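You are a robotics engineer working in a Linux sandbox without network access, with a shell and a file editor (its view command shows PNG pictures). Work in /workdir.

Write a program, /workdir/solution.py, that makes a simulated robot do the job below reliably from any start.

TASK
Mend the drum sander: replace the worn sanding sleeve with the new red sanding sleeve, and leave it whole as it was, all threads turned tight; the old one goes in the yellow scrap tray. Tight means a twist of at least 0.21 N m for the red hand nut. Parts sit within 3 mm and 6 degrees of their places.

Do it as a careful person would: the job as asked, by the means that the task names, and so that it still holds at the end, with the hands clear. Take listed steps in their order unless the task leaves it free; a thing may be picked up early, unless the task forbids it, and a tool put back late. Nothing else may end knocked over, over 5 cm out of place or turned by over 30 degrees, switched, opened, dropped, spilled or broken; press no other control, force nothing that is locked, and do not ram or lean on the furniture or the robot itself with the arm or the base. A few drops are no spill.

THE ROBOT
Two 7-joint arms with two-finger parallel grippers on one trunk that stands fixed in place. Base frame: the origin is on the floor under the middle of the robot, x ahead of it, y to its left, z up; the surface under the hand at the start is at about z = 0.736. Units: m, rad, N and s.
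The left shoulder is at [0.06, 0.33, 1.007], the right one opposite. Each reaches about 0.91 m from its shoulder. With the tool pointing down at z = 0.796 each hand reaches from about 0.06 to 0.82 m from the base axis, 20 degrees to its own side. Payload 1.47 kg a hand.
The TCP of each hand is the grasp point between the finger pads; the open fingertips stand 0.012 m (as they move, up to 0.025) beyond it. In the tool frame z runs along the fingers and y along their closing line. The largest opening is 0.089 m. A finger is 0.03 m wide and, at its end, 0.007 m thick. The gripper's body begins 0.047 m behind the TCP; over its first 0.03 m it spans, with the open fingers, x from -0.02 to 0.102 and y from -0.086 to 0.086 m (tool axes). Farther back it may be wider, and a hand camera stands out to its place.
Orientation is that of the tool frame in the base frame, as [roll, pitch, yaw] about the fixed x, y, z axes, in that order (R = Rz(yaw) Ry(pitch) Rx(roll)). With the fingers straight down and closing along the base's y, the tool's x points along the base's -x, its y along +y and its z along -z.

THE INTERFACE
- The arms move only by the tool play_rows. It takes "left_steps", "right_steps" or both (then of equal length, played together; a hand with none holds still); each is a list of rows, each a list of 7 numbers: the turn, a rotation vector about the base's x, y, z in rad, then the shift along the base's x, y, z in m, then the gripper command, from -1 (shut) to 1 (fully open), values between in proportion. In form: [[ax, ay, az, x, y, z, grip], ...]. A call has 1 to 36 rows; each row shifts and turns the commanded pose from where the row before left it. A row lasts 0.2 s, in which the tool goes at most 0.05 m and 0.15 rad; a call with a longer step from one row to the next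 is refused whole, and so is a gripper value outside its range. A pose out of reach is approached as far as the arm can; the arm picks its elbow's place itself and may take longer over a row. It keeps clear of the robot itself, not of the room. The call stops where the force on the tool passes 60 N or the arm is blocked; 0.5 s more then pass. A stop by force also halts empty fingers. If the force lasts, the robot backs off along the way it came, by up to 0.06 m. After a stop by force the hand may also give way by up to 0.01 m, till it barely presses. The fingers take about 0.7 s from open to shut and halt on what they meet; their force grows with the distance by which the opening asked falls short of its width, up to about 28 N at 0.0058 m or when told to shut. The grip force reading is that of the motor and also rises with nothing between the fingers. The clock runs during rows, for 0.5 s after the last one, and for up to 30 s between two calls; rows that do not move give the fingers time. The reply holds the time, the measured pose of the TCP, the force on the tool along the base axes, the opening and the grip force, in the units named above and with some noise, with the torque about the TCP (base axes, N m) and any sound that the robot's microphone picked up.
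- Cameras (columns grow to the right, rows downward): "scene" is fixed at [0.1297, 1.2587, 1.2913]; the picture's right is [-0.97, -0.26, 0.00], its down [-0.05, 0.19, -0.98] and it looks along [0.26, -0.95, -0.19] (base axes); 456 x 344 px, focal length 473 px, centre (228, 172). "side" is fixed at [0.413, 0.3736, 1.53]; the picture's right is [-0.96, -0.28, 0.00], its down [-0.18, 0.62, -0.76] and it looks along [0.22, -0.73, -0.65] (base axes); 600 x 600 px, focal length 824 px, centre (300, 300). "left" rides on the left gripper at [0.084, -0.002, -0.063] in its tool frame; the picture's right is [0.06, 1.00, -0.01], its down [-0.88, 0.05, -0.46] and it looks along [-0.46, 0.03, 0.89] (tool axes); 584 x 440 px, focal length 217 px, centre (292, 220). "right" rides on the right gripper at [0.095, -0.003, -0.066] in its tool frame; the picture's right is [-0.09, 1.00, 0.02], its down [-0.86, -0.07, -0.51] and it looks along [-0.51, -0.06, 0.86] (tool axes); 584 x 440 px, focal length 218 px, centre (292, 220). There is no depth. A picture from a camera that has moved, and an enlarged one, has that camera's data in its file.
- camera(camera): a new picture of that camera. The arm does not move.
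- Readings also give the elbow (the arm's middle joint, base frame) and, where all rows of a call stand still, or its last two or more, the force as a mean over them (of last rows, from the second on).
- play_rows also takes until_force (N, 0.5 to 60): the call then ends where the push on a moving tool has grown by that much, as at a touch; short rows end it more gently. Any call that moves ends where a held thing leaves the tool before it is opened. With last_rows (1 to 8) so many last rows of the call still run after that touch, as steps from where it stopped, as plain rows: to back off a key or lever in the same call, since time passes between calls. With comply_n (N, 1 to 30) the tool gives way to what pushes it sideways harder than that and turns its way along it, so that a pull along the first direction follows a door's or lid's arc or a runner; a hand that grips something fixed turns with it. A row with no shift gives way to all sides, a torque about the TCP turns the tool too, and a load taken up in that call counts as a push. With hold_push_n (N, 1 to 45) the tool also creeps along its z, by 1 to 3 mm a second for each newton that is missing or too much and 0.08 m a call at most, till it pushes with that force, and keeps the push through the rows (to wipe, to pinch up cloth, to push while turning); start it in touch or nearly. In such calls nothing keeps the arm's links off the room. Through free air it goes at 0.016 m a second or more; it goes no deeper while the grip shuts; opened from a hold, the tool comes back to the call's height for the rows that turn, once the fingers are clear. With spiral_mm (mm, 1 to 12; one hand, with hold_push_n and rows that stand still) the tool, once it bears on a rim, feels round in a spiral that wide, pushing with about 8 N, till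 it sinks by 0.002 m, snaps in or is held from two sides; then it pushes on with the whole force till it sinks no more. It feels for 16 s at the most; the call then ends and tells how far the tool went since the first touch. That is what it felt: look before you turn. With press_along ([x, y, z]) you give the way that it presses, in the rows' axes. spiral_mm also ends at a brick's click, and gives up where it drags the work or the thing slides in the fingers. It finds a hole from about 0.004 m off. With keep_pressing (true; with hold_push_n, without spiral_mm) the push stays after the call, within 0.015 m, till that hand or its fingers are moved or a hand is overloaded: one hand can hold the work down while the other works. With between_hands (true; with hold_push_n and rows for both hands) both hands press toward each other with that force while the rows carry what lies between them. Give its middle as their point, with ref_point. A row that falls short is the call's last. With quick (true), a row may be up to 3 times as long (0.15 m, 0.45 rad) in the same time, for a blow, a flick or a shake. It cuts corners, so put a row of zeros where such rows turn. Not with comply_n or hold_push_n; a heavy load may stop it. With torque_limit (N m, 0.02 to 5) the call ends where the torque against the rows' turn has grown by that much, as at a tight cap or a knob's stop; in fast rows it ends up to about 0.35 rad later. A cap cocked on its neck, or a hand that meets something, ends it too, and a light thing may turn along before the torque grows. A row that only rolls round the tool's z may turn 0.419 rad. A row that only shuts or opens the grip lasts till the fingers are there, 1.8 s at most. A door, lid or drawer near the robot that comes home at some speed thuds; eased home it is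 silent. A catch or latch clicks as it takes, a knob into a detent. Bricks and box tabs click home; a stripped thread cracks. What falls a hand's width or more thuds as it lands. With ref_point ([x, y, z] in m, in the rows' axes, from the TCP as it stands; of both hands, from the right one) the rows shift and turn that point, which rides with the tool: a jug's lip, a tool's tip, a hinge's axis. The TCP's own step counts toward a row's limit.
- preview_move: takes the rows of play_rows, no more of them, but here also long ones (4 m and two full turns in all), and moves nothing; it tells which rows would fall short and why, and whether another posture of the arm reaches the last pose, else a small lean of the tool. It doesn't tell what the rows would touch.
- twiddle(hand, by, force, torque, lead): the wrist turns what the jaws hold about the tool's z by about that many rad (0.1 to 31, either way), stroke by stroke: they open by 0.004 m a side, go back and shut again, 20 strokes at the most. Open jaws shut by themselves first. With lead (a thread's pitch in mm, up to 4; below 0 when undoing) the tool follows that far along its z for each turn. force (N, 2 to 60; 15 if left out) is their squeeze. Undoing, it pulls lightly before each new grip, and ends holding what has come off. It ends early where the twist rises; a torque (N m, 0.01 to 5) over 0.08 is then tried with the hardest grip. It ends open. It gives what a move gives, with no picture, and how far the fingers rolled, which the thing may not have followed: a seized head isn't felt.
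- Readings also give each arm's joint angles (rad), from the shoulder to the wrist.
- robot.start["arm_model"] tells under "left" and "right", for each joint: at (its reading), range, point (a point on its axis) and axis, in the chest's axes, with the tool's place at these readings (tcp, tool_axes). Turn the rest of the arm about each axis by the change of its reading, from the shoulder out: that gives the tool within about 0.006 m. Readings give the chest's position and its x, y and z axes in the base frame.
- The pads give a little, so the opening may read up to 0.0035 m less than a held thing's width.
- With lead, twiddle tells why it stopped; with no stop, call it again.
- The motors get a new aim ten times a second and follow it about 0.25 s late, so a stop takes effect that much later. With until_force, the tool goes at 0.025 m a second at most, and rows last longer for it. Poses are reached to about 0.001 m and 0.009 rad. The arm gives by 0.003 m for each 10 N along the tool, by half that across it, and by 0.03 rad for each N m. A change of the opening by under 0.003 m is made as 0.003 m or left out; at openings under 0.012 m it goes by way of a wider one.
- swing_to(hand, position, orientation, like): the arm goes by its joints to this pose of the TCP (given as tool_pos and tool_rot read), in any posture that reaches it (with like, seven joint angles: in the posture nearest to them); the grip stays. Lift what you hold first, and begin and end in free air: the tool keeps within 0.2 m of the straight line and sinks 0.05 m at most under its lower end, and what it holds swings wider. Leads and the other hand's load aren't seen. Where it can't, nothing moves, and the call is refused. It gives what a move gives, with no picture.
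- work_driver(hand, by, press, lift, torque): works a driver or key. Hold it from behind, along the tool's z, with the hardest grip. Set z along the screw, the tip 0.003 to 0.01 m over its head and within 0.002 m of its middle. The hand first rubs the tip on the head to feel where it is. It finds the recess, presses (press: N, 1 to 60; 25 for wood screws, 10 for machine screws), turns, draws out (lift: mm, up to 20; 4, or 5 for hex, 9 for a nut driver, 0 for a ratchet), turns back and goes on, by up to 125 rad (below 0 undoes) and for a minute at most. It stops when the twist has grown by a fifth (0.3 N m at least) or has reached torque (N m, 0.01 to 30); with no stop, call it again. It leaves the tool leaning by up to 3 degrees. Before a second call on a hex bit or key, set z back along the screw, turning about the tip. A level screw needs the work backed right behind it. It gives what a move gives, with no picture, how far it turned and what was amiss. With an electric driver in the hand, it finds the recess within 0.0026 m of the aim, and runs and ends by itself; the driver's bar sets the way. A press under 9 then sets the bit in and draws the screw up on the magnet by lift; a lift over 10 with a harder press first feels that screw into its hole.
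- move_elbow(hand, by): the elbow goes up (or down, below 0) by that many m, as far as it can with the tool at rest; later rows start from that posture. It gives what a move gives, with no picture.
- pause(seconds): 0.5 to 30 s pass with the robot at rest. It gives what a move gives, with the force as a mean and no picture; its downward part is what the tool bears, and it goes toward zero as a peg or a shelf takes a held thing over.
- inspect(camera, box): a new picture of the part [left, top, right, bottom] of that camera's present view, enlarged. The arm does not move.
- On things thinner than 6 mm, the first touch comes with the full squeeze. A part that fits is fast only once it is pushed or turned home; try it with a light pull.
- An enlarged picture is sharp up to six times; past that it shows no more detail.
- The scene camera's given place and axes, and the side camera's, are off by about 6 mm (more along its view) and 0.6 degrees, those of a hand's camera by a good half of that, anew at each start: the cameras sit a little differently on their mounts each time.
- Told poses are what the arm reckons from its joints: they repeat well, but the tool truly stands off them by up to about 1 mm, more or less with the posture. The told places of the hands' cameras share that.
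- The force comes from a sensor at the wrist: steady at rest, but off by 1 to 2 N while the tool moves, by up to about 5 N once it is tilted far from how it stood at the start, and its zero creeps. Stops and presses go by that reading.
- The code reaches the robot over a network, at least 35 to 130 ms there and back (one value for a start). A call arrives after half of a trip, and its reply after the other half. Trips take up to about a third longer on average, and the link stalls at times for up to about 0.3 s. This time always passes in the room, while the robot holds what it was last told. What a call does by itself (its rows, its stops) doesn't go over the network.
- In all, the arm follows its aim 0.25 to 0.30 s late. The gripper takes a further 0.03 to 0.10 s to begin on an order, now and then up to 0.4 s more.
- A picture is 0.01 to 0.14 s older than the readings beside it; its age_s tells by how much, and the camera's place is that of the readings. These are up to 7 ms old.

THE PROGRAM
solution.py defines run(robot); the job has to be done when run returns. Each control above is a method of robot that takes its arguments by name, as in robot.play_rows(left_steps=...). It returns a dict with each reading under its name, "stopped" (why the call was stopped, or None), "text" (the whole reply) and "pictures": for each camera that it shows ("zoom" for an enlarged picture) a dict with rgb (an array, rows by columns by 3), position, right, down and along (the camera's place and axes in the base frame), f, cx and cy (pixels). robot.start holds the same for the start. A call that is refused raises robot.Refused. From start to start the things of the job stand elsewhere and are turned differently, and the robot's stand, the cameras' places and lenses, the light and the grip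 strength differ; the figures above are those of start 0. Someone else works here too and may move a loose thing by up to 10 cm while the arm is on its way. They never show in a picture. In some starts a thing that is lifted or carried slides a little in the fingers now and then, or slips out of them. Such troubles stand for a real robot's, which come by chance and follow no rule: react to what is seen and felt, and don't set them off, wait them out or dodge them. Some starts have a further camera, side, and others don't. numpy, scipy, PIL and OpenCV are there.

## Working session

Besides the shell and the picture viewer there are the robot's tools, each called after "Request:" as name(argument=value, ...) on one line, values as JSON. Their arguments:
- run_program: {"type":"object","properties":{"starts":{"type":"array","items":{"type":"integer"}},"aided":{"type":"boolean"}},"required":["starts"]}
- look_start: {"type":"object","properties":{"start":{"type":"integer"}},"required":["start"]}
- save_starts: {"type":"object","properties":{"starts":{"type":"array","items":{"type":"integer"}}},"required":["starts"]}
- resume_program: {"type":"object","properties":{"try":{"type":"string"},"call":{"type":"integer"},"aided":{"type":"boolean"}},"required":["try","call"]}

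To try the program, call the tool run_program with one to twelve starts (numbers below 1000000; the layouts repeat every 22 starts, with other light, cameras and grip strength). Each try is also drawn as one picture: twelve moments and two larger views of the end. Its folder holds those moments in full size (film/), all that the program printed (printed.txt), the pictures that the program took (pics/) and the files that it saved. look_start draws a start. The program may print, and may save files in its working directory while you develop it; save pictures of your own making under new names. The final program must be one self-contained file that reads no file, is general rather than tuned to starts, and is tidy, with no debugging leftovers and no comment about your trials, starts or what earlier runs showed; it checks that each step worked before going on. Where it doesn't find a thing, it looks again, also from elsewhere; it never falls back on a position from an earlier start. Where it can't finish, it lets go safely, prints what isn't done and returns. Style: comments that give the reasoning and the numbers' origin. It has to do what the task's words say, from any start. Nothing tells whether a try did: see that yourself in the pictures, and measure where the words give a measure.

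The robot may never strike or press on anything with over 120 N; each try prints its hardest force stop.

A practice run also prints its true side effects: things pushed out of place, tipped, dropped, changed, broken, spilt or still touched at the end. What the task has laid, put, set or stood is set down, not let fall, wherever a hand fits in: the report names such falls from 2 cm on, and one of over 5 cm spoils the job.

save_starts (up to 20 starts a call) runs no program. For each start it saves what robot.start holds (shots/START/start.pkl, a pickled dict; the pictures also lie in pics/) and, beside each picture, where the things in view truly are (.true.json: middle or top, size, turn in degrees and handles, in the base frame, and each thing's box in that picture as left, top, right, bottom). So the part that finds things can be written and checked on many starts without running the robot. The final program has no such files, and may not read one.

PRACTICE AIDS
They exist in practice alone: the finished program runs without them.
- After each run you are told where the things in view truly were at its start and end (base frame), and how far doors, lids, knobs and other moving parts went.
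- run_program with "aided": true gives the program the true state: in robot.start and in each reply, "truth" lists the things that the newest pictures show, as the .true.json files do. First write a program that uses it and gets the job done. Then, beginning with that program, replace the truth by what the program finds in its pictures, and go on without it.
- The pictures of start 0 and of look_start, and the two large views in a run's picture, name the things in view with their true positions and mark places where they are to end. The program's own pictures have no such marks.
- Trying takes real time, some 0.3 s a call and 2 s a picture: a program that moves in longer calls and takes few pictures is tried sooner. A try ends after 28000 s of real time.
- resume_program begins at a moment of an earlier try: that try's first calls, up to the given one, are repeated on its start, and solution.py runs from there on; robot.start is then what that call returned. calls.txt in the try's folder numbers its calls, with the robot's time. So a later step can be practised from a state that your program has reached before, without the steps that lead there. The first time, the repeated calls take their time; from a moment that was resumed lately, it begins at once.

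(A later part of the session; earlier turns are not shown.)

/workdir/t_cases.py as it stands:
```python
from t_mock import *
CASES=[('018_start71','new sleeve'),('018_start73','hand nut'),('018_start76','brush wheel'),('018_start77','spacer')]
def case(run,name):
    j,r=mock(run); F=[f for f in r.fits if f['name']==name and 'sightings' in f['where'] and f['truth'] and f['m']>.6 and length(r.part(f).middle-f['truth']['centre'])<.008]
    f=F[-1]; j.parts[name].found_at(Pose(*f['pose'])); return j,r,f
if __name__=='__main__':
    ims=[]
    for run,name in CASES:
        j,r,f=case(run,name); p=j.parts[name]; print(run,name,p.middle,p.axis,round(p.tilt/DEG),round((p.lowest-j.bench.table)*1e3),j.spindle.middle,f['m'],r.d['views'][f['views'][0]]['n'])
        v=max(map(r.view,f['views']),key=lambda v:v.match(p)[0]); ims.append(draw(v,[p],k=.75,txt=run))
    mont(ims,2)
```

Request:
run_program(starts=[133,134,135,136,137,138,139,140,141,142,143])

```text
start 133: the program ran to its end; ended at 856 s after 501 calls; force stops 0; side effects: none; picture: runs/031_start133/film.png
truly, at the start (base frame, m): steel flange middle [0.714, -0.244, 0.762], turned -101.0 degrees; steel flange middle [0.714, -0.244, 0.83], turned -101.0 degrees; small brush wheel middle [0.714, -0.244, 0.871], turned -101.0 degrees; thick washer middle [0.714, -0.244, 0.891], turned -101.0 degrees; red sanding sleeve middle [0.728, -0.131, 0.765], turned 85.0 degrees; red hand nut middle [0.714, -0.244, 0.908], turned 26.0 degrees; worn sanding sleeve middle [0.714, -0.244, 0.796], turned -101.0 degrees; yellow scrap tray top [0.568, -0.4, 0.74], turned 13.0 degrees; yellow scrap tray middle [0.568, -0.4, 0.751], turned 13.0 degrees
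truly, at the end (base frame, m): steel flange middle [0.714, -0.244, 0.762], turned -100.0 degrees; steel flange middle [0.714, -0.244, 0.83], turned -100.0 degrees; small brush wheel middle [0.714, -0.243, 0.871], turned -99.0 degrees; thick washer middle [0.714, -0.244, 0.891], turned -100.0 degrees; red sanding sleeve middle [0.714, -0.244, 0.796], turned 76.0 degrees; red hand nut middle [0.714, -0.244, 0.905], turned -98.0 degrees; worn sanding sleeve middle [0.57, -0.4, 0.769], turned -115.0 degrees; yellow scrap tray top [0.569, -0.4, 0.74], turned 13.0 degrees; wood stain tin middle [0.596, -0.035, 0.795], turned -63.0 degrees
The new sleeve is on, the nut is tight and the old sleeve is in the tray.

start 134: the program ran to its end; ended at 858 s after 482 calls; force stops 0; side effects: none; picture: runs/031_start134/film.png
truly, at the start (base frame, m): steel flange middle [0.689, -0.252, 0.763], turned -94.0 degrees; steel flange middle [0.689, -0.252, 0.827], turned -94.0 degrees; small brush wheel middle [0.689, -0.252, 0.865], turned -94.0 degrees; thick washer middle [0.689, -0.252, 0.884], turned -94.0 degrees; red sanding sleeve middle [0.481, -0.397, 0.766], turned -34.0 degrees; red hand nut middle [0.689, -0.252, 0.899], turned -126.0 degrees; worn sanding sleeve middle [0.689, -0.252, 0.794], turned -94.0 degrees; yellow scrap tray top [0.685, -0.419, 0.742], turned -112.0 degrees; water bottle middle [0.567, -0.128, 0.801], turned -110.0 degrees
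truly, at the end (base frame, m): steel flange middle [0.689, -0.252, 0.763], turned -95.0 degrees; steel flange middle [0.689, -0.252, 0.827], turned -97.0 degrees; small brush wheel middle [0.688, -0.252, 0.865], turned -98.0 degrees; thick washer middle [0.689, -0.252, 0.884], turned -96.0 degrees; red sanding sleeve middle [0.689, -0.252, 0.794], turned -18.0 degrees; red hand nut middle [0.689, -0.252, 0.897], turned -120.0 degrees; worn sanding sleeve middle [0.685, -0.42, 0.77], turned -109.0 degrees; yellow scrap tray top [0.686, -0.419, 0.742], turned -112.0 degrees; water bottle middle [0.567, -0.128, 0.801], turned -110.0 degrees
The new sleeve is on, the nut is tight and the old sleeve is in the tray.

start 135: the program ran to its end; ended at 854 s after 474 calls; force stops 0; side effects: none; picture: runs/031_start135/film.png
truly, at the start (base frame, m): steel flange middle [0.707, -0.283, 0.774], turned -100.0 degrees; steel flange middle [0.707, -0.283, 0.837], turned -100.0 degrees; small brush wheel middle [0.707, -0.283, 0.876], turned -100.0 degrees; thick washer middle [0.707, -0.283, 0.894], turned -100.0 degrees; red sanding sleeve middle [0.595, -0.253, 0.777], turned 67.0 degrees; red hand nut middle [0.707, -0.283, 0.907], turned -100.0 degrees; worn sanding sleeve middle [0.707, -0.283, 0.805], turned -100.0 degrees; yellow scrap tray top [0.665, -0.434, 0.753], turned 45.0 degrees
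truly, at the end (base frame, m): steel flange middle [0.707, -0.283, 0.774], turned -100.0 degrees; steel flange middle [0.707, -0.283, 0.837], turned -101.0 degrees; small brush wheel middle [0.706, -0.282, 0.876], turned -100.0 degrees; thick washer middle [0.707, -0.282, 0.894], turned -100.0 degrees; red sanding sleeve middle [0.707, -0.282, 0.805], turned 63.0 degrees; red hand nut middle [0.707, -0.283, 0.907], turned 172.0 degrees; worn sanding sleeve middle [0.665, -0.434, 0.781], turned -113.0 degrees; yellow scrap tray top [0.667, -0.434, 0.753], turned 45.0 degrees
The new sleeve is on, the nut is tight and the old sleeve is in the tray.

start 136: the program ran to its end; ended at 1268 s after 745 calls; force stops 0; side effects: none; picture: runs/031_start136/film.png
truly, at the start (base frame, m): steel flange middle [0.672, -0.08, 0.763], turned -90.0 degrees; steel flange middle [0.672, -0.08, 0.83], turned -90.0 degrees; brass spacer middle [0.672, -0.08, 0.844], turned -90.0 degrees; small brush wheel middle [0.672, -0.08, 0.87], turned -90.0 degrees; thick washer middle [0.672, -0.08, 0.889], turned -90.0 degrees; red sanding sleeve middle [0.661, -0.224, 0.767], turned 33.0 degrees; red hand nut middle [0.672, -0.08, 0.906], turned -101.0 degrees; worn sanding sleeve middle [0.672, -0.08, 0.796], turned -90.0 degrees; yellow scrap tray top [0.659, -0.358, 0.742], turned -96.0 degrees; glue bottle middle [0.472, -0.318, 0.826], turned -127.0 degrees; short silver stud middle [0.61, 0.458, 0.754], turned -90.0 degrees; short silver stud middle [0.611, 0.41, 0.754], turned -90.0 degrees; short silver stud middle [0.611, 0.361, 0.754], turned -90.0 degrees; short silver stud middle [0.669, 0.459, 0.754], turned -90.0 degrees; long gold stud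 middle [0.669, 0.41, 0.756], turned -90.0 degrees
truly, at the end (base frame, m): steel flange middle [0.672, -0.08, 0.763], turned -90.0 degrees; steel flange middle [0.672, -0.08, 0.83], turned -88.0 degrees; brass spacer middle [0.672, -0.079, 0.844], turned 97.0 degrees; small brush wheel middle [0.672, -0.08, 0.87], turned -89.0 degrees; thick washer middle [0.672, -0.08, 0.889], turned -88.0 degrees; red sanding sleeve middle [0.672, -0.079, 0.796], turned 75.0 degrees; red hand nut middle [0.672, -0.08, 0.903], turned 7.0 degrees; worn sanding sleeve middle [0.658, -0.359, 0.771], turned -175.0 degrees; yellow scrap tray top [0.66, -0.359, 0.742], turned -96.0 degrees; glue bottle middle [0.472, -0.318, 0.826], turned -127.0 degrees; small spray bottle middle [0.604, 0.146, 0.85], turned 96.0 degrees
spacer: it slipped out of the fingers; trying again
spacer: it does not stand upright where it was put; trying again
spacer: it does not stand upright where it was put; trying again
spacer: it does not stand upright where it was put; trying again
spacer: it does not stand upright where it was put; trying again
spacer: it does not stand upright where it was put; trying again
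The new sleeve is on, the nut is tight and the old sleeve is in the tray.

start 137: the program ran to its end; ended at 914 s after 522 calls; force stops 0; side effects: none; picture: runs/031_start137/film.png
truly, at the start (base frame, m): steel flange middle [0.675, -0.066, 0.759], turned -90.0 degrees; steel flange middle [0.675, -0.066, 0.826], turned -90.0 degrees; small brush wheel middle [0.675, -0.066, 0.866], turned -90.0 degrees; thick washer middle [0.675, -0.066, 0.886], turned -90.0 degrees; red sanding sleeve middle [0.517, -0.151, 0.763], turned -13.0 degrees; red hand nut middle [0.675, -0.066, 0.903], turned -28.0 degrees; worn sanding sleeve middle [0.675, -0.066, 0.792], turned -90.0 degrees; yellow scrap tray top [0.645, -0.243, 0.738], turned -90.0 degrees; water bottle middle [0.449, -0.315, 0.797], turned 106.0 degrees
truly, at the end (base frame, m): steel flange middle [0.675, -0.066, 0.759], turned -89.0 degrees; steel flange middle [0.675, -0.065, 0.826], turned -89.0 degrees; small brush wheel middle [0.675, -0.066, 0.866], turned -88.0 degrees; thick washer middle [0.675, -0.066, 0.886], turned 2.0 degrees; red sanding sleeve middle [0.676, -0.066, 0.792], turned -11.0 degrees; red hand nut middle [0.675, -0.066, 0.9], turned -41.0 degrees; worn sanding sleeve middle [0.644, -0.244, 0.767], turned -144.0 degrees; yellow scrap tray top [0.645, -0.243, 0.738], turned -90.0 degrees
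washer: it slipped out of the fingers; trying again
hand nut: it is not where it was; trying again
The new sleeve is on, the nut is tight and the old sleeve is in the tray.

start 138: the program ran to its end; ended at 865 s after 497 calls; force stops 0; side effects: none; picture: runs/031_start138/film.png
truly, at the start (base frame, m): steel flange middle [0.646, -0.023, 0.771], turned -90.0 degrees; steel flange middle [0.646, -0.023, 0.838], turned -90.0 degrees; small brush wheel middle [0.646, -0.023, 0.878], turned -90.0 degrees; thick washer middle [0.646, -0.023, 0.897], turned -90.0 degrees; red sanding sleeve middle [0.678, 0.069, 0.775], turned -142.0 degrees; red hand nut middle [0.646, -0.023, 0.914], turned 173.0 degrees; worn sanding sleeve middle [0.646, -0.023, 0.804], turned -90.0 degrees; yellow scrap tray top [0.621, -0.307, 0.75], turned -96.0 degrees
truly, at the end (base frame, m): steel flange middle [0.646, -0.023, 0.771], turned -90.0 degrees; steel flange middle [0.646, -0.024, 0.838], turned -89.0 degrees; small brush wheel middle [0.645, -0.023, 0.878], turned -89.0 degrees; thick washer middle [0.646, -0.023, 0.897], turned -90.0 degrees; red sanding sleeve middle [0.646, -0.023, 0.804], turned -73.0 degrees; red hand nut middle [0.646, -0.023, 0.911], turned -105.0 degrees; worn sanding sleeve middle [0.62, -0.308, 0.779], turned -115.0 degrees; yellow scrap tray top [0.621, -0.307, 0.75], turned -96.0 degrees
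The new sleeve is on, the nut is tight and the old sleeve is in the tray.

start 139: the program ran to its end; ended at 893 s after 494 calls; force stops 0; side effects: none; picture: runs/031_start139/film.png
truly, at the start (base frame, m): steel flange middle [0.664, -0.08, 0.758], turned -89.0 degrees; steel flange middle [0.664, -0.08, 0.823], turned -89.0 degrees; brass spacer middle [0.664, -0.08, 0.836], turned -89.0 degrees; small brush wheel middle [0.664, -0.08, 0.862], turned -89.0 degrees; thick washer middle [0.664, -0.08, 0.881], turned -89.0 degrees; red sanding sleeve middle [0.705, -0.258, 0.761], turned 22.0 degrees; red hand nut middle [0.664, -0.08, 0.897], turned 72.0 degrees; worn sanding sleeve middle [0.664, -0.08, 0.79], turned -89.0 degrees; yellow scrap tray top [0.517, -0.164, 0.737], turned 113.0 degrees; glue bottle middle [0.592, 0.111, 0.821], turned 96.0 degrees; water bottle middle [0.476, -0.417, 0.796], turned 58.0 degrees
truly, at the end (base frame, m): steel flange middle [0.664, -0.08, 0.758], turned -87.0 degrees; steel flange middle [0.664, -0.08, 0.823], turned -84.0 degrees; small brush wheel middle [0.664, -0.08, 0.862], turned -58.0 degrees; thick washer middle [0.665, -0.08, 0.881], turned -117.0 degrees; red sanding sleeve middle [0.664, -0.08, 0.79], turned -34.0 degrees; red hand nut middle [0.664, -0.08, 0.894], turned -170.0 degrees; worn sanding sleeve middle [0.516, -0.165, 0.765], turned -91.0 degrees; yellow scrap tray top [0.517, -0.164, 0.737], turned 113.0 degrees; yellow scrap tray middle [0.517, -0.164, 0.747], turned 113.0 degrees; glue bottle middle [0.592, 0.111, 0.821], turned 96.0 degrees; water bottle middle [0.476, -0.417, 0.796], turned 58.0 degrees
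brush wheel: it slipped out of the fingers; trying again
The new sleeve is on, the nut is tight and the old sleeve is in the tray.

start 140: the program ran to its end; ended at 1042 s after 604 calls; force stops 0; side effects: none; picture: runs/031_start140/film.png
truly, at the start (base frame, m): steel flange middle [0.668, 0.009, 0.761], turned -86.0 degrees; steel flange middle [0.668, 0.009, 0.826], turned -86.0 degrees; small brush wheel middle [0.668, 0.009, 0.865], turned -86.0 degrees; thick washer middle [0.668, 0.009, 0.883], turned -86.0 degrees; red sanding sleeve middle [0.59, -0.08, 0.764], turned 175.0 degrees; red hand nut middle [0.668, 0.009, 0.897], turned -86.0 degrees; worn sanding sleeve middle [0.668, 0.009, 0.793], turned -86.0 degrees; yellow scrap tray top [0.686, -0.29, 0.74], turned -100.0 degrees; water bottle middle [0.568, 0.15, 0.799], turned -54.0 degrees
truly, at the end (base frame, m): steel flange middle [0.668, 0.009, 0.761], turned -86.0 degrees; steel flange middle [0.668, 0.009, 0.826], turned -86.0 degrees; small brush wheel middle [0.668, 0.009, 0.865], turned -85.0 degrees; thick washer middle [0.669, 0.009, 0.883], turned -86.0 degrees; red sanding sleeve middle [0.668, 0.009, 0.793], turned 177.0 degrees; red hand nut middle [0.668, 0.009, 0.897], turned -84.0 degrees; worn sanding sleeve middle [0.687, -0.29, 0.768], turned -111.0 degrees; yellow scrap tray top [0.686, -0.29, 0.74], turned -100.0 degrees; water bottle middle [0.568, 0.15, 0.799], turned -54.0 degrees
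The new sleeve is on, the nut is tight and the old sleeve is in the tray.

start 141: the program ran to its end; ended at 936 s after 540 calls; force stops 0; side effects: none; picture: runs/031_start141/film.png
truly, at the start (base frame, m): steel flange middle [0.686, -0.038, 0.765], turned -85.0 degrees; steel flange middle [0.686, -0.038, 0.83], turned -85.0 degrees; brass spacer middle [0.686, -0.038, 0.843], turned -85.0 degrees; small brush wheel middle [0.686, -0.038, 0.869], turned -85.0 degrees; thick washer middle [0.686, -0.038, 0.888], turned -85.0 degrees; red sanding sleeve middle [0.581, -0.183, 0.768], turned 136.0 degrees; red hand nut middle [0.686, -0.038, 0.904], turned 33.0 degrees; worn sanding sleeve middle [0.686, -0.038, 0.797], turned -85.0 degrees; yellow scrap tray top [0.707, -0.283, 0.744], turned -90.0 degrees; short silver stud middle [0.584, 0.492, 0.755], turned -85.0 degrees; short silver stud middle [0.588, 0.445, 0.755], turned -85.0 degrees
truly, at the end (base frame, m): steel flange middle [0.686, -0.038, 0.765], turned -85.0 degrees; steel flange middle [0.686, -0.038, 0.83], turned -84.0 degrees; brass spacer middle [0.686, -0.038, 0.843], turned -84.0 degrees; small brush wheel middle [0.686, -0.038, 0.869], turned -84.0 degrees; thick washer middle [0.686, -0.038, 0.888], turned -85.0 degrees; red sanding sleeve middle [0.687, -0.038, 0.797], turned 146.0 degrees; red hand nut middle [0.686, -0.038, 0.901], turned -137.0 degrees; worn sanding sleeve middle [0.709, -0.283, 0.773], turned -106.0 degrees; yellow scrap tray top [0.707, -0.283, 0.744], turned -90.0 degrees
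The new sleeve is on, the nut is tight and the old sleeve is in the tray.

start 142: the program ran to its end; ended at 902 s after 492 calls; force stops 0; side effects: none; picture: runs/031_start142/film.png
truly, at the start (base frame, m): steel flange middle [0.682, -0.101, 0.764], turned -96.0 degrees; steel flange middle [0.682, -0.101, 0.827], turned -96.0 degrees; small brush wheel middle [0.682, -0.101, 0.865], turned -96.0 degrees; thick washer middle [0.682, -0.101, 0.884], turned -96.0 degrees; red sanding sleeve middle [0.742, -0.201, 0.768], turned -64.0 degrees; red hand nut middle [0.682, -0.101, 0.897], turned -96.0 degrees; worn sanding sleeve middle [0.682, -0.101, 0.795], turned -96.0 degrees; yellow scrap tray top [0.575, -0.228, 0.744], turned 17.0 degrees; wood stain tin middle [0.584, 0.101, 0.799], turned 114.0 degrees
truly, at the end (base frame, m): steel flange middle [0.682, -0.101, 0.764], turned -97.0 degrees; steel flange middle [0.682, -0.101, 0.827], turned -95.0 degrees; small brush wheel middle [0.681, -0.101, 0.865], turned -95.0 degrees; thick washer middle [0.682, -0.101, 0.884], turned -95.0 degrees; red sanding sleeve middle [0.682, -0.101, 0.795], turned -81.0 degrees; red hand nut middle [0.682, -0.101, 0.897], turned -79.0 degrees; worn sanding sleeve middle [0.574, -0.228, 0.771], turned -105.0 degrees; yellow scrap tray top [0.575, -0.228, 0.744], turned 17.0 degrees; wood stain tin middle [0.584, 0.101, 0.799], turned 114.0 degrees; short silver stud middle [0.666, 0.344, 0.756], turned -96.0 degrees
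The new sleeve is on, the nut is tight and the old sleeve is in the tray.

start 143: the program ran to its end; ended at 899 s after 500 calls; force stops 0; side effects: none; picture: runs/031_start143/film.png
truly, at the start (base frame, m): steel flange middle [0.686, -0.129, 0.772], turned -99.0 degrees; steel flange middle [0.686, -0.129, 0.835], turned -99.0 degrees; brass spacer middle [0.686, -0.129, 0.848], turned -99.0 degrees; small brush wheel middle [0.686, -0.129, 0.874], turned -99.0 degrees; thick washer middle [0.686, -0.129, 0.892], turned -99.0 degrees; red sanding sleeve middle [0.755, -0.249, 0.775], turned 172.0 degrees; red hand nut middle [0.686, -0.129, 0.905], turned -99.0 degrees; worn sanding sleeve middle [0.686, -0.129, 0.803], turned -99.0 degrees; yellow scrap tray top [0.483, -0.219, 0.752], turned 53.0 degrees; water bottle middle [0.604, 0.007, 0.811], turned -21.0 degrees; yellow scrap tray middle [0.483, -0.219, 0.762], turned 53.0 degrees
truly, at the end (base frame, m): steel flange middle [0.686, -0.129, 0.772], turned -99.0 degrees; steel flange middle [0.687, -0.129, 0.835], turned -98.0 degrees; brass spacer middle [0.687, -0.129, 0.848], turned 62.0 degrees; small brush wheel middle [0.686, -0.129, 0.874], turned -98.0 degrees; thick washer middle [0.687, -0.129, 0.892], turned -91.0 degrees; red sanding sleeve middle [0.687, -0.129, 0.803], turned -176.0 degrees; red hand nut middle [0.686, -0.129, 0.905], turned -150.0 degrees; worn sanding sleeve middle [0.482, -0.218, 0.779], turned -102.0 degrees; yellow scrap tray top [0.483, -0.219, 0.752], turned 53.0 degrees; water bottle middle [0.604, 0.007, 0.811], turned -21.0 degrees; yellow scrap tray middle [0.483, -0.219, 0.762], turned 53.0 degrees
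spacer: it slipped out of the fingers; trying again
The new sleeve is on, the nut is tight and the old sleeve is in the tray.
```

View /workdir/runs/031_start136/film.png

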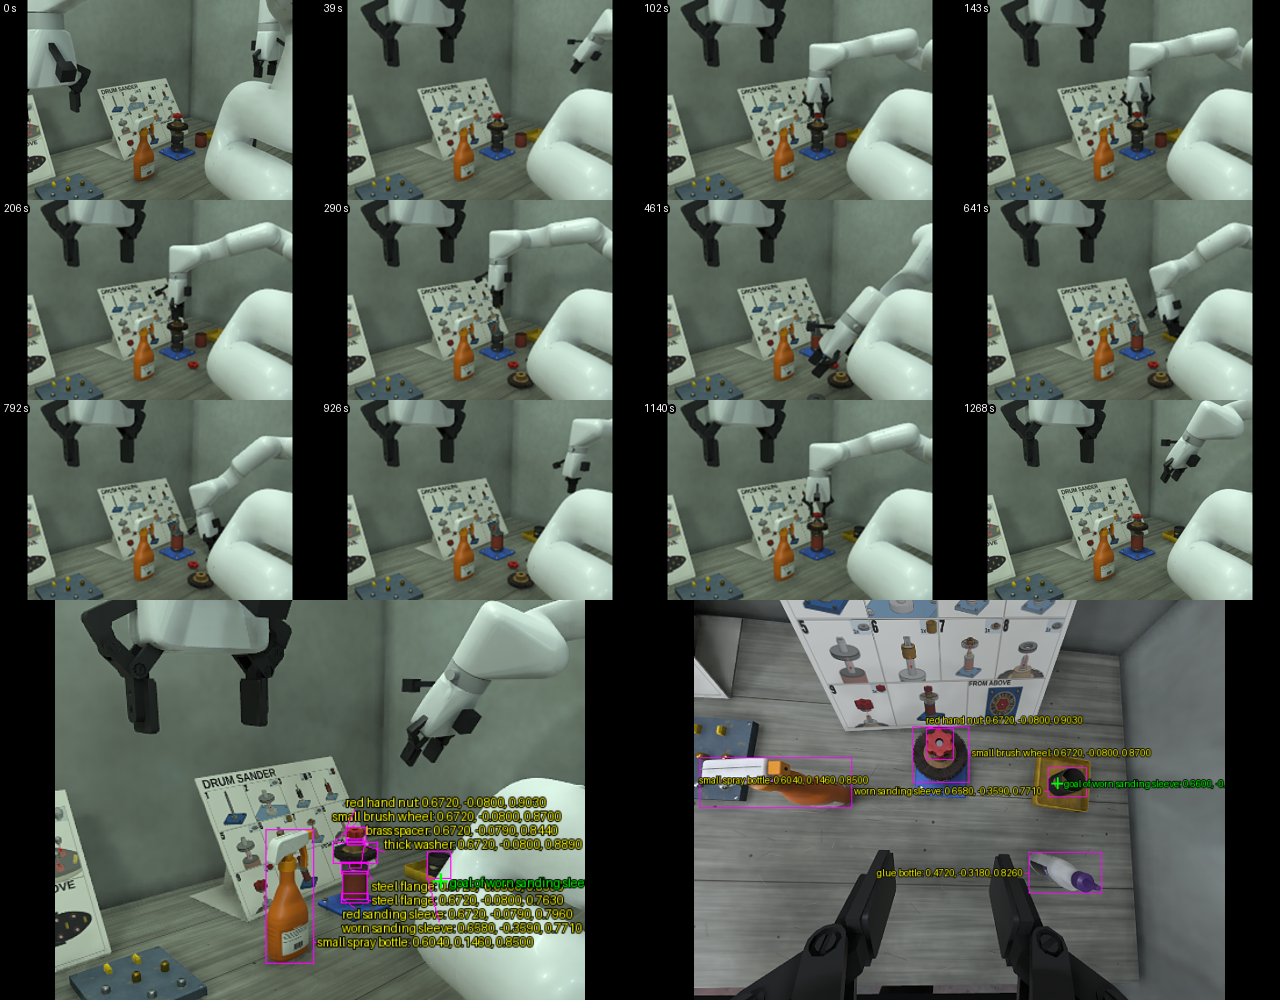

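```bash
cd /workdir; ls runs/031_start136/pics | grep png | tr '\n' ' ' | cut -c1-3000; echo; cat m2.py; cat t_tight2.py | head -40; cat h_resume.py | head -60; grep -n "^TIGHT" -B3 -A3 solution.py
```

```text
000_left.png 000_right.png 000_scene.png 000_side.png 005_right.png 007_right.png 009_right.png 011_right.png 014_right.png 016_right.png 018_right.png 021_right.png 023_right.png 025_zoom.png 031_right.png 034_right.png 038_right.png 043_zoom.png 047_zoom.png 051_zoom.png 058_zoom.png 065_zoom.png 075_zoom.png 085_zoom.png 095_zoom.png 105_zoom.png 114_zoom.png 121_zoom.png 129_zoom.png 136_zoom.png 155_zoom.png 160_zoom.png 167_zoom.png 177_zoom.png 181_zoom.png 188_zoom.png 198_zoom.png 203_zoom.png 210_zoom.png 220_zoom.png 224_zoom.png 231_zoom.png 249_zoom.png 257_right.png 258_zoom.png 264_zoom.png 265_right.png 269_zoom.png 275_zoom.png 282_zoom.png 291_zoom.png 297_zoom.png 303_zoom.png 310_zoom.png 314_zoom.png 319_zoom.png 324_zoom.png 329_zoom.png 337_zoom.png 345_zoom.png 348_zoom.png 352_zoom.png 355_zoom.png 358_right.png 361_right.png 364_right.png 368_right.png 371_right.png 374_right.png 378_right.png 381_right.png 384_right.png 387_right.png 390_right.png 393_right.png 396_zoom.png 399_zoom.png 404_zoom.png 410_zoom.png 414_zoom.png 427_zoom.png 430_zoom.png 434_zoom.png 439_zoom.png 444_zoom.png 456_zoom.png 459_zoom.png 463_zoom.png 474_zoom.png 478_zoom.png 491_zoom.png 494_zoom.png 498_zoom.png 508_zoom.png 512_zoom.png 525_zoom.png 528_zoom.png 532_zoom.png 537_zoom.png 545_zoom.png 557_zoom.png 560_zoom.png 564_right.png 567_right.png 570_right.png 574_right.png 577_right.png 580_right.png 583_right.png 586_right.png 589_right.png 592_right.png 595_right.png 598_right.png 601_zoom.png 605_zoom.png 609_zoom.png 620_zoom.png 624_zoom.png 633_zoom.png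 639_zoom.png 644_zoom.png 649_zoom.png 653_zoom.png 662_zoom.png 667_zoom.png 672_zoom.png 679_zoom.png 683_zoom.png 692_zoom.png 697_zoom.png 702_zoom.png 708_zoom.png 712_zoom.png 719_zoom.png 723_zoom.png 728_zoom.png 733_zoom.png 742_zoom.png 748_zoom.png 756_zoom.png 766_zoom.png 772_zoom.png 784_zoom.png 792_zoom.png 799_zoom.png 

import sys
from PIL import Image,ImageDraw
cols=int(sys.argv[1]); fs=sys.argv[2:]
ims=[]
for f in fs:
    im=Image.open(f).convert('RGB'); ImageDraw.Draw(im).text((5,5),'/'.join(f.split('/')[-3:]),fill=(255,255,0)); ims.append(im)
w=max(i.size[0] for i in ims);h=max(i.size[1] for i in ims)
M=Image.new('RGB',(w*cols,h*((len(ims)+cols-1)//cols)))
for k,im in enumerate(ims): M.paste(im,((k%cols)*w,(k//cols)*h))
M.save('pics/mont.png')
from t_cases import *
run,name=sys.argv[1:3]
j,r,f=case(run,name); p=j.parts[name]; print(run,p.middle,p.tilt/DEG,f['views'])
Q,ok=j.arm.chain.solve(stacked([j.camera.tool_for(np.array([.55,0,1.2]))])); setq(j,Q[0]); j.arm.opening=0
j.arm.go=lambda g:None; j.arm.swing=lambda g,q:setq(j,q) or True
j.arm.opening=j.opening_for(p)
leans=range(-30,61,10); print('   ',list(leans))
for h in range(-180,180,30):
    print('%4d'%h,np.round(1000*j.planner.merits([j.grip_pose(p,h*DEG,l*DEG) for l in leans],j.lift_for(p),j.arm.opening,j.posts(but_at=p.middle))).clip(-99).astype(int))
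try: t=j.approach(p); print('->',heading_of(t.rot)/DEG,lean_of(t.rot)/DEG,t.to_own(p.middle))
except Trouble as e: print(e)
c=np.rint(j.bench._cells(p.middle)).astype(int); print(j.bench.heights[c[0]-2:c[0]+16:2,c[1]-8:c[1]+9:2][::-1,::-1])
mont([draw(r.view(i),[p],k=.7) for i in f['views']],2)


# ---- practice harness: restore the job's state from a record and go on (resume_program)
def _mend(self):
    d = _pk.load(open(f'/workdir/runs/{_FROM}/rec.pkl', 'rb')); self.arm._read(_ST['now'])
    self.camera.error, self.camera.white = d['error'], d['white']
    b = Bench.__new__(Bench); b.heights, b.bare, b.table, b._distance = d['heights'], d['bare'], d['table'], None; b.top = b._hull(np.argwhere(b.bare))
    self.bench = b; self.planner = Planner(self.arm, self.camera, b); self.tray = Square(*d['tray']); self.plate = Square(*d['plate'])
    f = [f for f in d['fits'] if 'measure_sander' in f['where']][0]
    self.place_sander(np.r_[f['pose'][0][:2], b.table], d['scale']); self.nut.found_at(Pose(*f['pose']))
    self.parts['new sleeve'].found_at(Pose(*[f for f in d['fits'] if 'find_new' in f['where']][0]['pose']))
    self.first_parts = [p.at(p.pose) for p in self.others()]
    for v in d['views']:
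        if 'survey' in v['where'] and 'calibrate' not in v['where']:
            w = View({**v['pic'], 'rgb': cv2.imdecode(v['pic']['rgb'], 1)}, Pose(*v['tool']), v['w']); w.calibrate(d['error']); w.white = d['white']; self.first_views.append(w)
    for n, p in d['parts'].items(): self.parts[n].found_at(Pose(*p))
    for n, xy in _AT.items(): self.parts[n].found_at(Pose(np.r_[xy, b.table], UPRIGHT))
    part = self.parts[_LOST]; part.pose = Pose(self.seat(part), UPRIGHT); part.lost = True
    self.steps = self.steps[6:]; self.steps = self.steps[[s[1] for s in self.steps].index(_LOST):][:1]
    self.transfer(part, self.steps[0][2]); self.steps = []
Job.mend = _mend; _run1 = run
class _Resumed:
    def __init__(s, r): s._r = r; s.start = _pk.load(open('/workdir/shots/%s/start.pkl' % _FROM.split('start')[1], 'rb')); _ST['now'] = r.start
    def __getattr__(s, n): return getattr(s._r, n)
def run(robot): _run1(_Resumed(robot))
1879-
1880-# ------------------------------------------------------------------- the job
1881-
1882:TIGHT = 0.33  # N m: the 0.21 asked for, and a margin for friction and the sensor
1883-
1884-
1885-class Job(Handler):
```

```bash
cd /workdir && cat src/i_hands.py
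```

```text
# ---------------------------------------------------------- taking, putting

# Beyond these leans the camera, or the hand's back, would meet the table.
LEANS = np.array([-20, 60]) * DEG
SLEEVE_SQUEEZE = 3.3 * MM  # gives about 10 N, under which a sleeve stays round


def is_askew(part, rot):
    """Whether the closing line runs other than along a diameter of the part."""
    return abs(part.axis @ rot[:, 1]) > np.sin(20 * DEG)


def righting(part, rot):
    """The turn about the closing line that sets a held part most nearly
    upright, and the tilt that is then left."""
    if is_askew(part, rot):
        return 0.0, part.tilt
    needed = np.arctan2(np.cross(part.axis, UP) @ rot[:, 1], part.axis[2])
    turns = np.clip(needed + 2 * np.pi * np.array([0, -1, 1]), *(LEANS - lean_of(rot)))
    left = abs(wrapped(needed - turns))
    return turns[left.argmin()], left.min()


class Handler(Scout):
    """Takes parts and puts them down."""

    def opening_for(self, part):
        """Fingers open this far pass the part with 7 mm a side."""
        width = 2 * part.radius if part is self.nut else HANDLING[part.name].width * part.mm
        return width + 0.014

    def grip_pose(self, part, heading, lean):
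        """The tool pose that takes a part.

        The more the hand leans, the nearer an upright part's axis runs to the
        fingers' low corner, for only that corner reaches down beside it.  The
        nut stays farther in, since two of its lobes have to meet each pad.
        """
        how, rot = HANDLING[part.name], attitude(heading, lean)
        tip, slope = fingertip(how.width * part.mm), abs(np.sin(lean))
        if part.tilt > 45 * DEG:
            room = part.middle[2] - part.lowest - 0.002 - FINGER_HALF_WIDTH * slope
            return Pose(part.middle - rot @ [0, 0, tip - min(0.012, room / np.cos(lean))], rot)
        across = FINGER_HALF_WIDTH * np.clip(lean / DEG / (45 if part.rings is NUT else 20), -1, 1)
        height = how.tips * part.mm + (FINGER_HALF_WIDTH - abs(across)) * slope
        return Pose(part.pose.to_base(height * UP) - rot @ [-across, 0, tip], rot)

    def lean_for(self, part):
        """The least lean with which the part can be handled at the spindle."""
        seated, least = part.at(Pose(self.seat(part), UPRIGHT)), HANDLING[part.name].lean * DEG
        for lean in least + np.arange(0, 22, 3) * DEG:
            tool = self.grip_pose(seated, bearing(seated.middle), lean)
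            if spare_reach(tool.shifted((self.lift_at(seated.pose.pos) + 0.01) * UP)) > 0.006:
                break
        return lean

    def across_flats(self, heading, rounding=np.round):
        """The nearest heading at which each pad meets two lobes of the nut."""
        lobe = np.arctan2(self.nut.pose.rot[1, 0], self.nut.pose.rot[0, 0])
        return lobe + rounding((heading - lobe) / (60 * DEG)) * 60 * DEG

    def squared_up(self, part, heading):
        """The nearest heading at which the shutting fingers leave the part unturned."""
        return self.across_flats(heading) if part is self.nut and part.lies_flat else heading

    def grips(self, part, headings):
        """Tool poses that take a part, and how little each is liked."""
        facing, wanted = bearing(part.middle), self.lean_for(part)
        leans = wanted + np.array([0, 5, 10]) * DEG
        if not self.on_spindle(part.middle):
            leans = np.r_[leans, np.linspace(*LEANS, 8)]
        tools, dislikes = [], []
        for heading, lean in product(headings, leans):
            tools.append(self.grip_pose(part, heading, lean))
            swing, tilt = righting(part, tools[-1].rot)
            awkward = min(abs(lean + swing - wanted), 0.25) + 0.2 * tilt
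            awkward += 0.3 * abs(self.squared_up(part, heading) - heading)
            dislikes.append(0.004 * abs(wrapped(heading - facing)) + 0.1 * awkward)
        return tools, np.array(dislikes)

    def approach(self, part):
        """Go over a part, and return the tool pose that takes it."""
        lift = self.lift_for(part)
        if part.lies_flat:
            facing = self.squared_up(part, bearing(part.middle))
            grips = self.grips(part, facing + np.arange(-165, 181, 15) * DEG)
        else:
            # To right it, the fingers have to close along its one level
            # diameter.  Where that has no room, any grip will do to move it away.
            along = np.arctan2(part.axis[1], part.axis[0])
            grips = self.grips(part, [along, along + np.pi])
            posts = self.posts(but_at=part.middle)
            if self.planner.merits(grips[0], lift, self.arm.opening, posts).max() < 0:
                grips = self.grips(part, along + np.arange(0, 360, 30) * DEG)
        return self.go_to_best(*grips, lift, part.middle)

    def lift_for(self, part):
        return max(self.lift_at(at_height(part.middle, part.lowest)),
                   0.0 if self.on_spindle(part.middle) else 0.045)

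    def take(self, part):
        """Take a part off the spindle or up from where it lies."""
        self.arm.set_fingers(self.opening_for(part))
        planned = part.middle
        tool = self.approach(part)
        if not self.on_spindle(planned):
            if not self.confirm(part) or length(part.middle - planned) > 0.008:
                raise Trouble("it is not where it was")
        self.tried.append(tool)
        tool, lift = tool.shifted(part.middle - planned), self.lift_for(part)
        self.arm.settle(tool.shifted(lift * UP))
        self.come_down_on(part, tool)
        self.grasp(part)
        self.rise(lift)
        self.tried.pop()

    def come_down_on(self, part, tool):
        """Lower the open fingers round a part.

        The washer and the flange leave no room for error in height, so for
        them the fingertips feel the table, or the washer's face on the hub.
        """
        arm, how = self.arm, HANDLING[part.name]
        on_hub = part.rings is WASHER and self.on_spindle(part.middle)
        by_touch = on_hub or part.height < 0.01 and not self.on_spindle(part.middle)
        if on_hub:
            arm.set_fingers(2 * part.radius - 0.011)
        # The tips come forward as the fingers shut.
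        gain = (fingertip(how.width * part.mm) - fingertip(arm.opening)) * -tool.rot[2, 2]
        error = 0.0
        if arm.feel(tool.pos[2] - 0.006 * by_touch):
            error = arm.tool.pos[2] + gain + 0.7 * MM - on_hub * part.height - tool.pos[2]
            if error > (0.004 if by_touch and not on_hub else 0.007):
                raise Trouble("the fingers met something on the way down")
        if on_hub:
            arm.go(arm.aim.shifted(0.003 * UP))
            arm.set_fingers(self.opening_for(part))
            self.correct_heights(error)
        elif by_touch:
            part.pose = part.pose.shifted(error * UP)
        if by_touch or error > 0:
            arm.settle(tool.shifted(error * UP), tolerance=(1.5, 1.5, 0.35))

    def grasp(self, part):
        """Shut the fingers on a part, and check by their opening that they have it."""
        arm, width = self.arm, HANDLING[part.name].width * part.mm
        least, most = width - 0.004, self.opening_for(part) - 0.012
        if is_askew(part, arm.tool.rot):
            least, most = min(least, part.height - 0.004), arm.opening
        arm.set_fingers(width - SLEEVE_SQUEEZE if part.rings is SLEEVE else 0.0)
        if arm.squeeze < 3 or not least < arm.opening < most:
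            part.lost = True
            raise Trouble("the fingers did not get it")
        arm.least_opening = arm.opening - 0.008
        self.hold = part, arm.tool

    def let_go(self):
        part, self.hold = self.load, None
        self.arm.set_fingers(self.opening_for(part))

    def rise(self, lift):
        """Go straight up; a part that catches on the spindle is not forced."""
        if self.arm.feel(self.arm.tool.pos[2] + lift, force=10):
            raise Trouble("something catches on the way up")

    def measure_load(self):
        """See how the part sits in the fingers now; returns the picture, if it shows that."""
        part, tool = self.load, self.arm.tool
        closing = tool.rot[:, 1]
        view = self.camera.look_closely(part.middle, min(part.radius, 0.03) + 0.02)
        centred = part.pose.shifted(-closing * tool.to_own(part.middle)[1])
        pivot = tool.to_base([0, 0, fingertip(self.arm.opening)])
        # Between two flat pads it can only slide along them and swing.
        pad, others = tool.rot.T[::2], [self.spindle]
        for most, reach, least in ((12, 0.012, OWN_MATCH), (88, 0.024, GOOD_MATCH)):
            guesses = [part.at(centred.turned(swing * DEG * closing, pivot))
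                       for swing in range(-most, most + 1, 4)]
            guess = best_guess(guesses, [view], grid(reach, MM, pad), others)
            guess = best_guess(guess.spins(), [view], grid(0.002, MM, pad), others)
            found, match = fit(guess, [view], others, swivel=0.03)
            if match > least:
                part.pose = found.pose
                return view
        return None

    def tool_for(self, foot, heading=None):
        """The tool pose that has the held part on that point, as upright as may be."""
        part, tool = self.load, self.arm.tool
        swing, _ = righting(part, tool.rot)
        goal = tool.turned(tool.rot[:, 1] * swing * (abs(swing) > 2 * DEG), part.middle)
        if heading is not None:
            goal = goal.turned((heading - heading_of(goal.rot)) * UP, part.middle)
        turned = part.at(part.pose.carried(tool, goal))
        base = turned.pose.pos if turned.tilt < 5 * DEG else at_height(turned.middle, turned.lowest)
        return goal.shifted(foot - base)

    def ways_to_put(self, foot):
        turns = np.arange(-120, 121, 15) * DEG
        return [self.tool_for(foot, bearing(foot) + angle) for angle in turns], 0.004 * abs(turns)

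    def carry_over(self, foot):
        tools, dislikes = self.ways_to_put(foot)
        self.go_to_best(tools, dislikes, self.lift_at(foot), foot, self.opening_for(self.load))

    def parking_spot(self, part):
        """A bare spot near the sander with room for the part and the hand."""
        spots = self.bench.points(0.0).reshape(-1, 3)
        room = self.bench.bare_radius().ravel()
        for post in self.posts():
            room = np.minimum(room, length(spots[:, :2] - [post.x, post.y]) - post.radius)
        room = np.minimum(room, level_distance(spots, self.tray.middle) - self.tray.half)
        room -= max(part.radius, self.opening_for(part) / 2 + 0.01)
        # The arm works best some 0.55 m from its shoulder.
        span = level_distance(spots, SHOULDER)
        appeal = (np.minimum(room, 0.04) - 0.05 * length(spots - self.spindle.pose.pos)
                  - 0.3 * np.maximum(abs(span - 0.55) - 0.07, 0))
        options = []
        while len(options) < 10 and room.max() > 0.005:
            best = np.where(room > 0.005, appeal, -np.inf).argmax()
            tools, dislikes = self.ways_to_put(spots[best])
            merits = self.planner.merits(tools, 0.08, self.opening_for(part), self.posts())
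            options.append((appeal[best] + (merits - dislikes).max(), best))
            room[length(spots - spots[best]) < 0.04] = 0
        if not options:
            raise Trouble("there is no free spot on the table")
        return spots[max(options)[1]]

    def lower_load(self, height, force):
        """Lower the held part toward a height; tells whether it met anything."""
        return self.arm.feel(self.arm.tool.pos[2] + height - self.load.lowest, force)

    def set_down(self, spot):
        """Lower the held part, which is over spot, until it stands."""
        def is_down():
            # Fingers that lean far may reach the table a little before the part.
            corner = arm.tool.to_base([-FINGER_HALF_WIDTH, 0, fingertip(arm.opening)])[2]
            return np.clip(corner, self.load.lowest - 0.008, self.load.lowest) < spot[2] + 0.005

        arm, part = self.arm, self.load
        self.measure_load()
        arm.go(self.tool_for(spot + 0.07 * UP))
        touched = self.lower_load(spot[2] - 0.012, force=3)
        if not is_down():
            # A touch too high up may only mean that the part has slid meanwhile.
            self.measure_load()
        if not (touched and is_down()):
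            self.bench.shun(spot)
            raise Trouble("it did not come down where it should")
        self.let_go()
        self.rise(self.lift_at(spot))
        part.lost = part.tilt > 10 * DEG
        if not part.lost:
            part.pose = Pose(at_height(part.pose.pos, spot[2]),
                             turn(np.cross(part.axis, UP)) @ part.pose.rot)
        if part.lost or not self.confirm(part):
            raise Trouble("it does not stand upright where it was put")

    def park(self, part):
        spot = self.parking_spot(part)
        self.carry_over(spot)
        self.set_down(spot)

    def scrap(self, part):
        """Stand the held part in the middle of the tray."""
        def floor():
            return at_height(self.tray.middle, self.bench.table + TRAY_FLOOR)

        def tray_in_sight():
            # From this close, fingers and sleeve hide most of it.
            return self.sight_tray([self.camera.look()], self.tray.middle, reach=0.11, least=0.1)

        planned = floor()
        self.carry_over(planned)
        if not tray_in_sight() or length(floor() - planned) > 0.015:
            views = [view for _, view in self.revisit(self.first_views[1::3])]
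            if not views or not self.sight_tray(views, self.tray.middle, reach=0.4):
                raise Trouble("the scrap tray is not in sight")
            self.carry_over(floor())
        self.set_down(floor())
        if not tray_in_sight() or self.tray.margin(part.middle) < part.radius - 0.005:
            raise Trouble("it does not stand in the scrap tray")

    def sight_drum(self, view):
        """Find the drum in the same picture as the held sleeve, through which
        it shows, so that the camera's errors drop out."""
        others = [self.load, self.spindle]
        guess = best_guess([self.drum], [view], grid(0.004, MM), others)
        drum, match = fit(guess, [view], others, shift=(0.003, 0.003, 0.002))
        if match > GOOD_MATCH:
            self.drum.pose = Pose(at_height(drum.middle, self.drum.pose.pos[2]), UPRIGHT)

    def line_up(self):
        """Hold the part upright and on the axis, just over the spindle."""
        part = self.load
        for _ in range(4):
            view = self.measure_load()
            if not view:
                raise Trouble("it cannot be made out in the fingers")
            if part.rings is SLEEVE:
                self.sight_drum(view)
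            if not self.well_held():
                raise Trouble("it has slid in the fingers")
            axis = (self.drum if part.rings is SLEEVE else self.spindle).middle
            goal, before = self.tool_for(at_height(axis, self.spindle_top + 0.008)), self.arm.tool
            # The bores leave 0.6 to 0.8 mm of play a side.
            self.arm.settle(goal, tolerance=(0.35, 0.35, 2.0))
            if (level_distance(goal.pos, before.pos) < 0.002
                    and angle_between(before.rot, goal.rot) < 3 * DEG):
                return

    def slip_on(self):
        """Bring the held part to the spindle, and 5 mm down over its end."""
        self.carry_over(self.seat(self.load))
        self.line_up()
        self.lower_load(self.spindle_top - 0.005, force=4)
        # A part that misses swings aside under less force than can be felt.
        self.measure_load()
        if self.load.tilt > 10 * DEG:
            raise Trouble("it missed the spindle's end")

    def well_held(self):
        """Whether the load sits about as it has to for work at the spindle."""
        part = self.load
        seated = part.at(Pose(self.seat(part), UPRIGHT))
        tool = self.tool_for(seated.pose.pos)
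        lean, (_, tilt) = lean_of(tool.rot), righting(part, self.arm.tool.rot)
        slid = tool.pos[2] - self.grip_pose(seated, 0, lean).pos[2]
        return tilt < DEG and -4 < (lean - self.lean_for(part)) / DEG < 14 and -0.004 < slid < 0.010

    def is_seated(self, part):
        return length(part.pose.pos - self.seat(part)) < 0.003 and part.tilt < 4 * DEG

    def mount(self, part):
        """Slide the held part down the spindle onto its seat."""
        seat = self.seat(part)
        self.slip_on()
        for _ in range(4):
            self.lower_load(seat[2] - 0.006, force=5)
            if self.load.pose.pos[2] > seat[2] + 0.003:
                self.measure_load()
            if self.load.pose.pos[2] < seat[2] + 0.003:
                break
            self.arm.feel_round(8)
        else:
            raise Trouble("it does not go down to its seat")
        self.let_go()
        part.pose = Pose(seat, UPRIGHT)
        self.rise(self.lift_at(seat))
        if not self.confirm(part, reach=0.003):
            raise Trouble("it is not to be seen on its seat")
```

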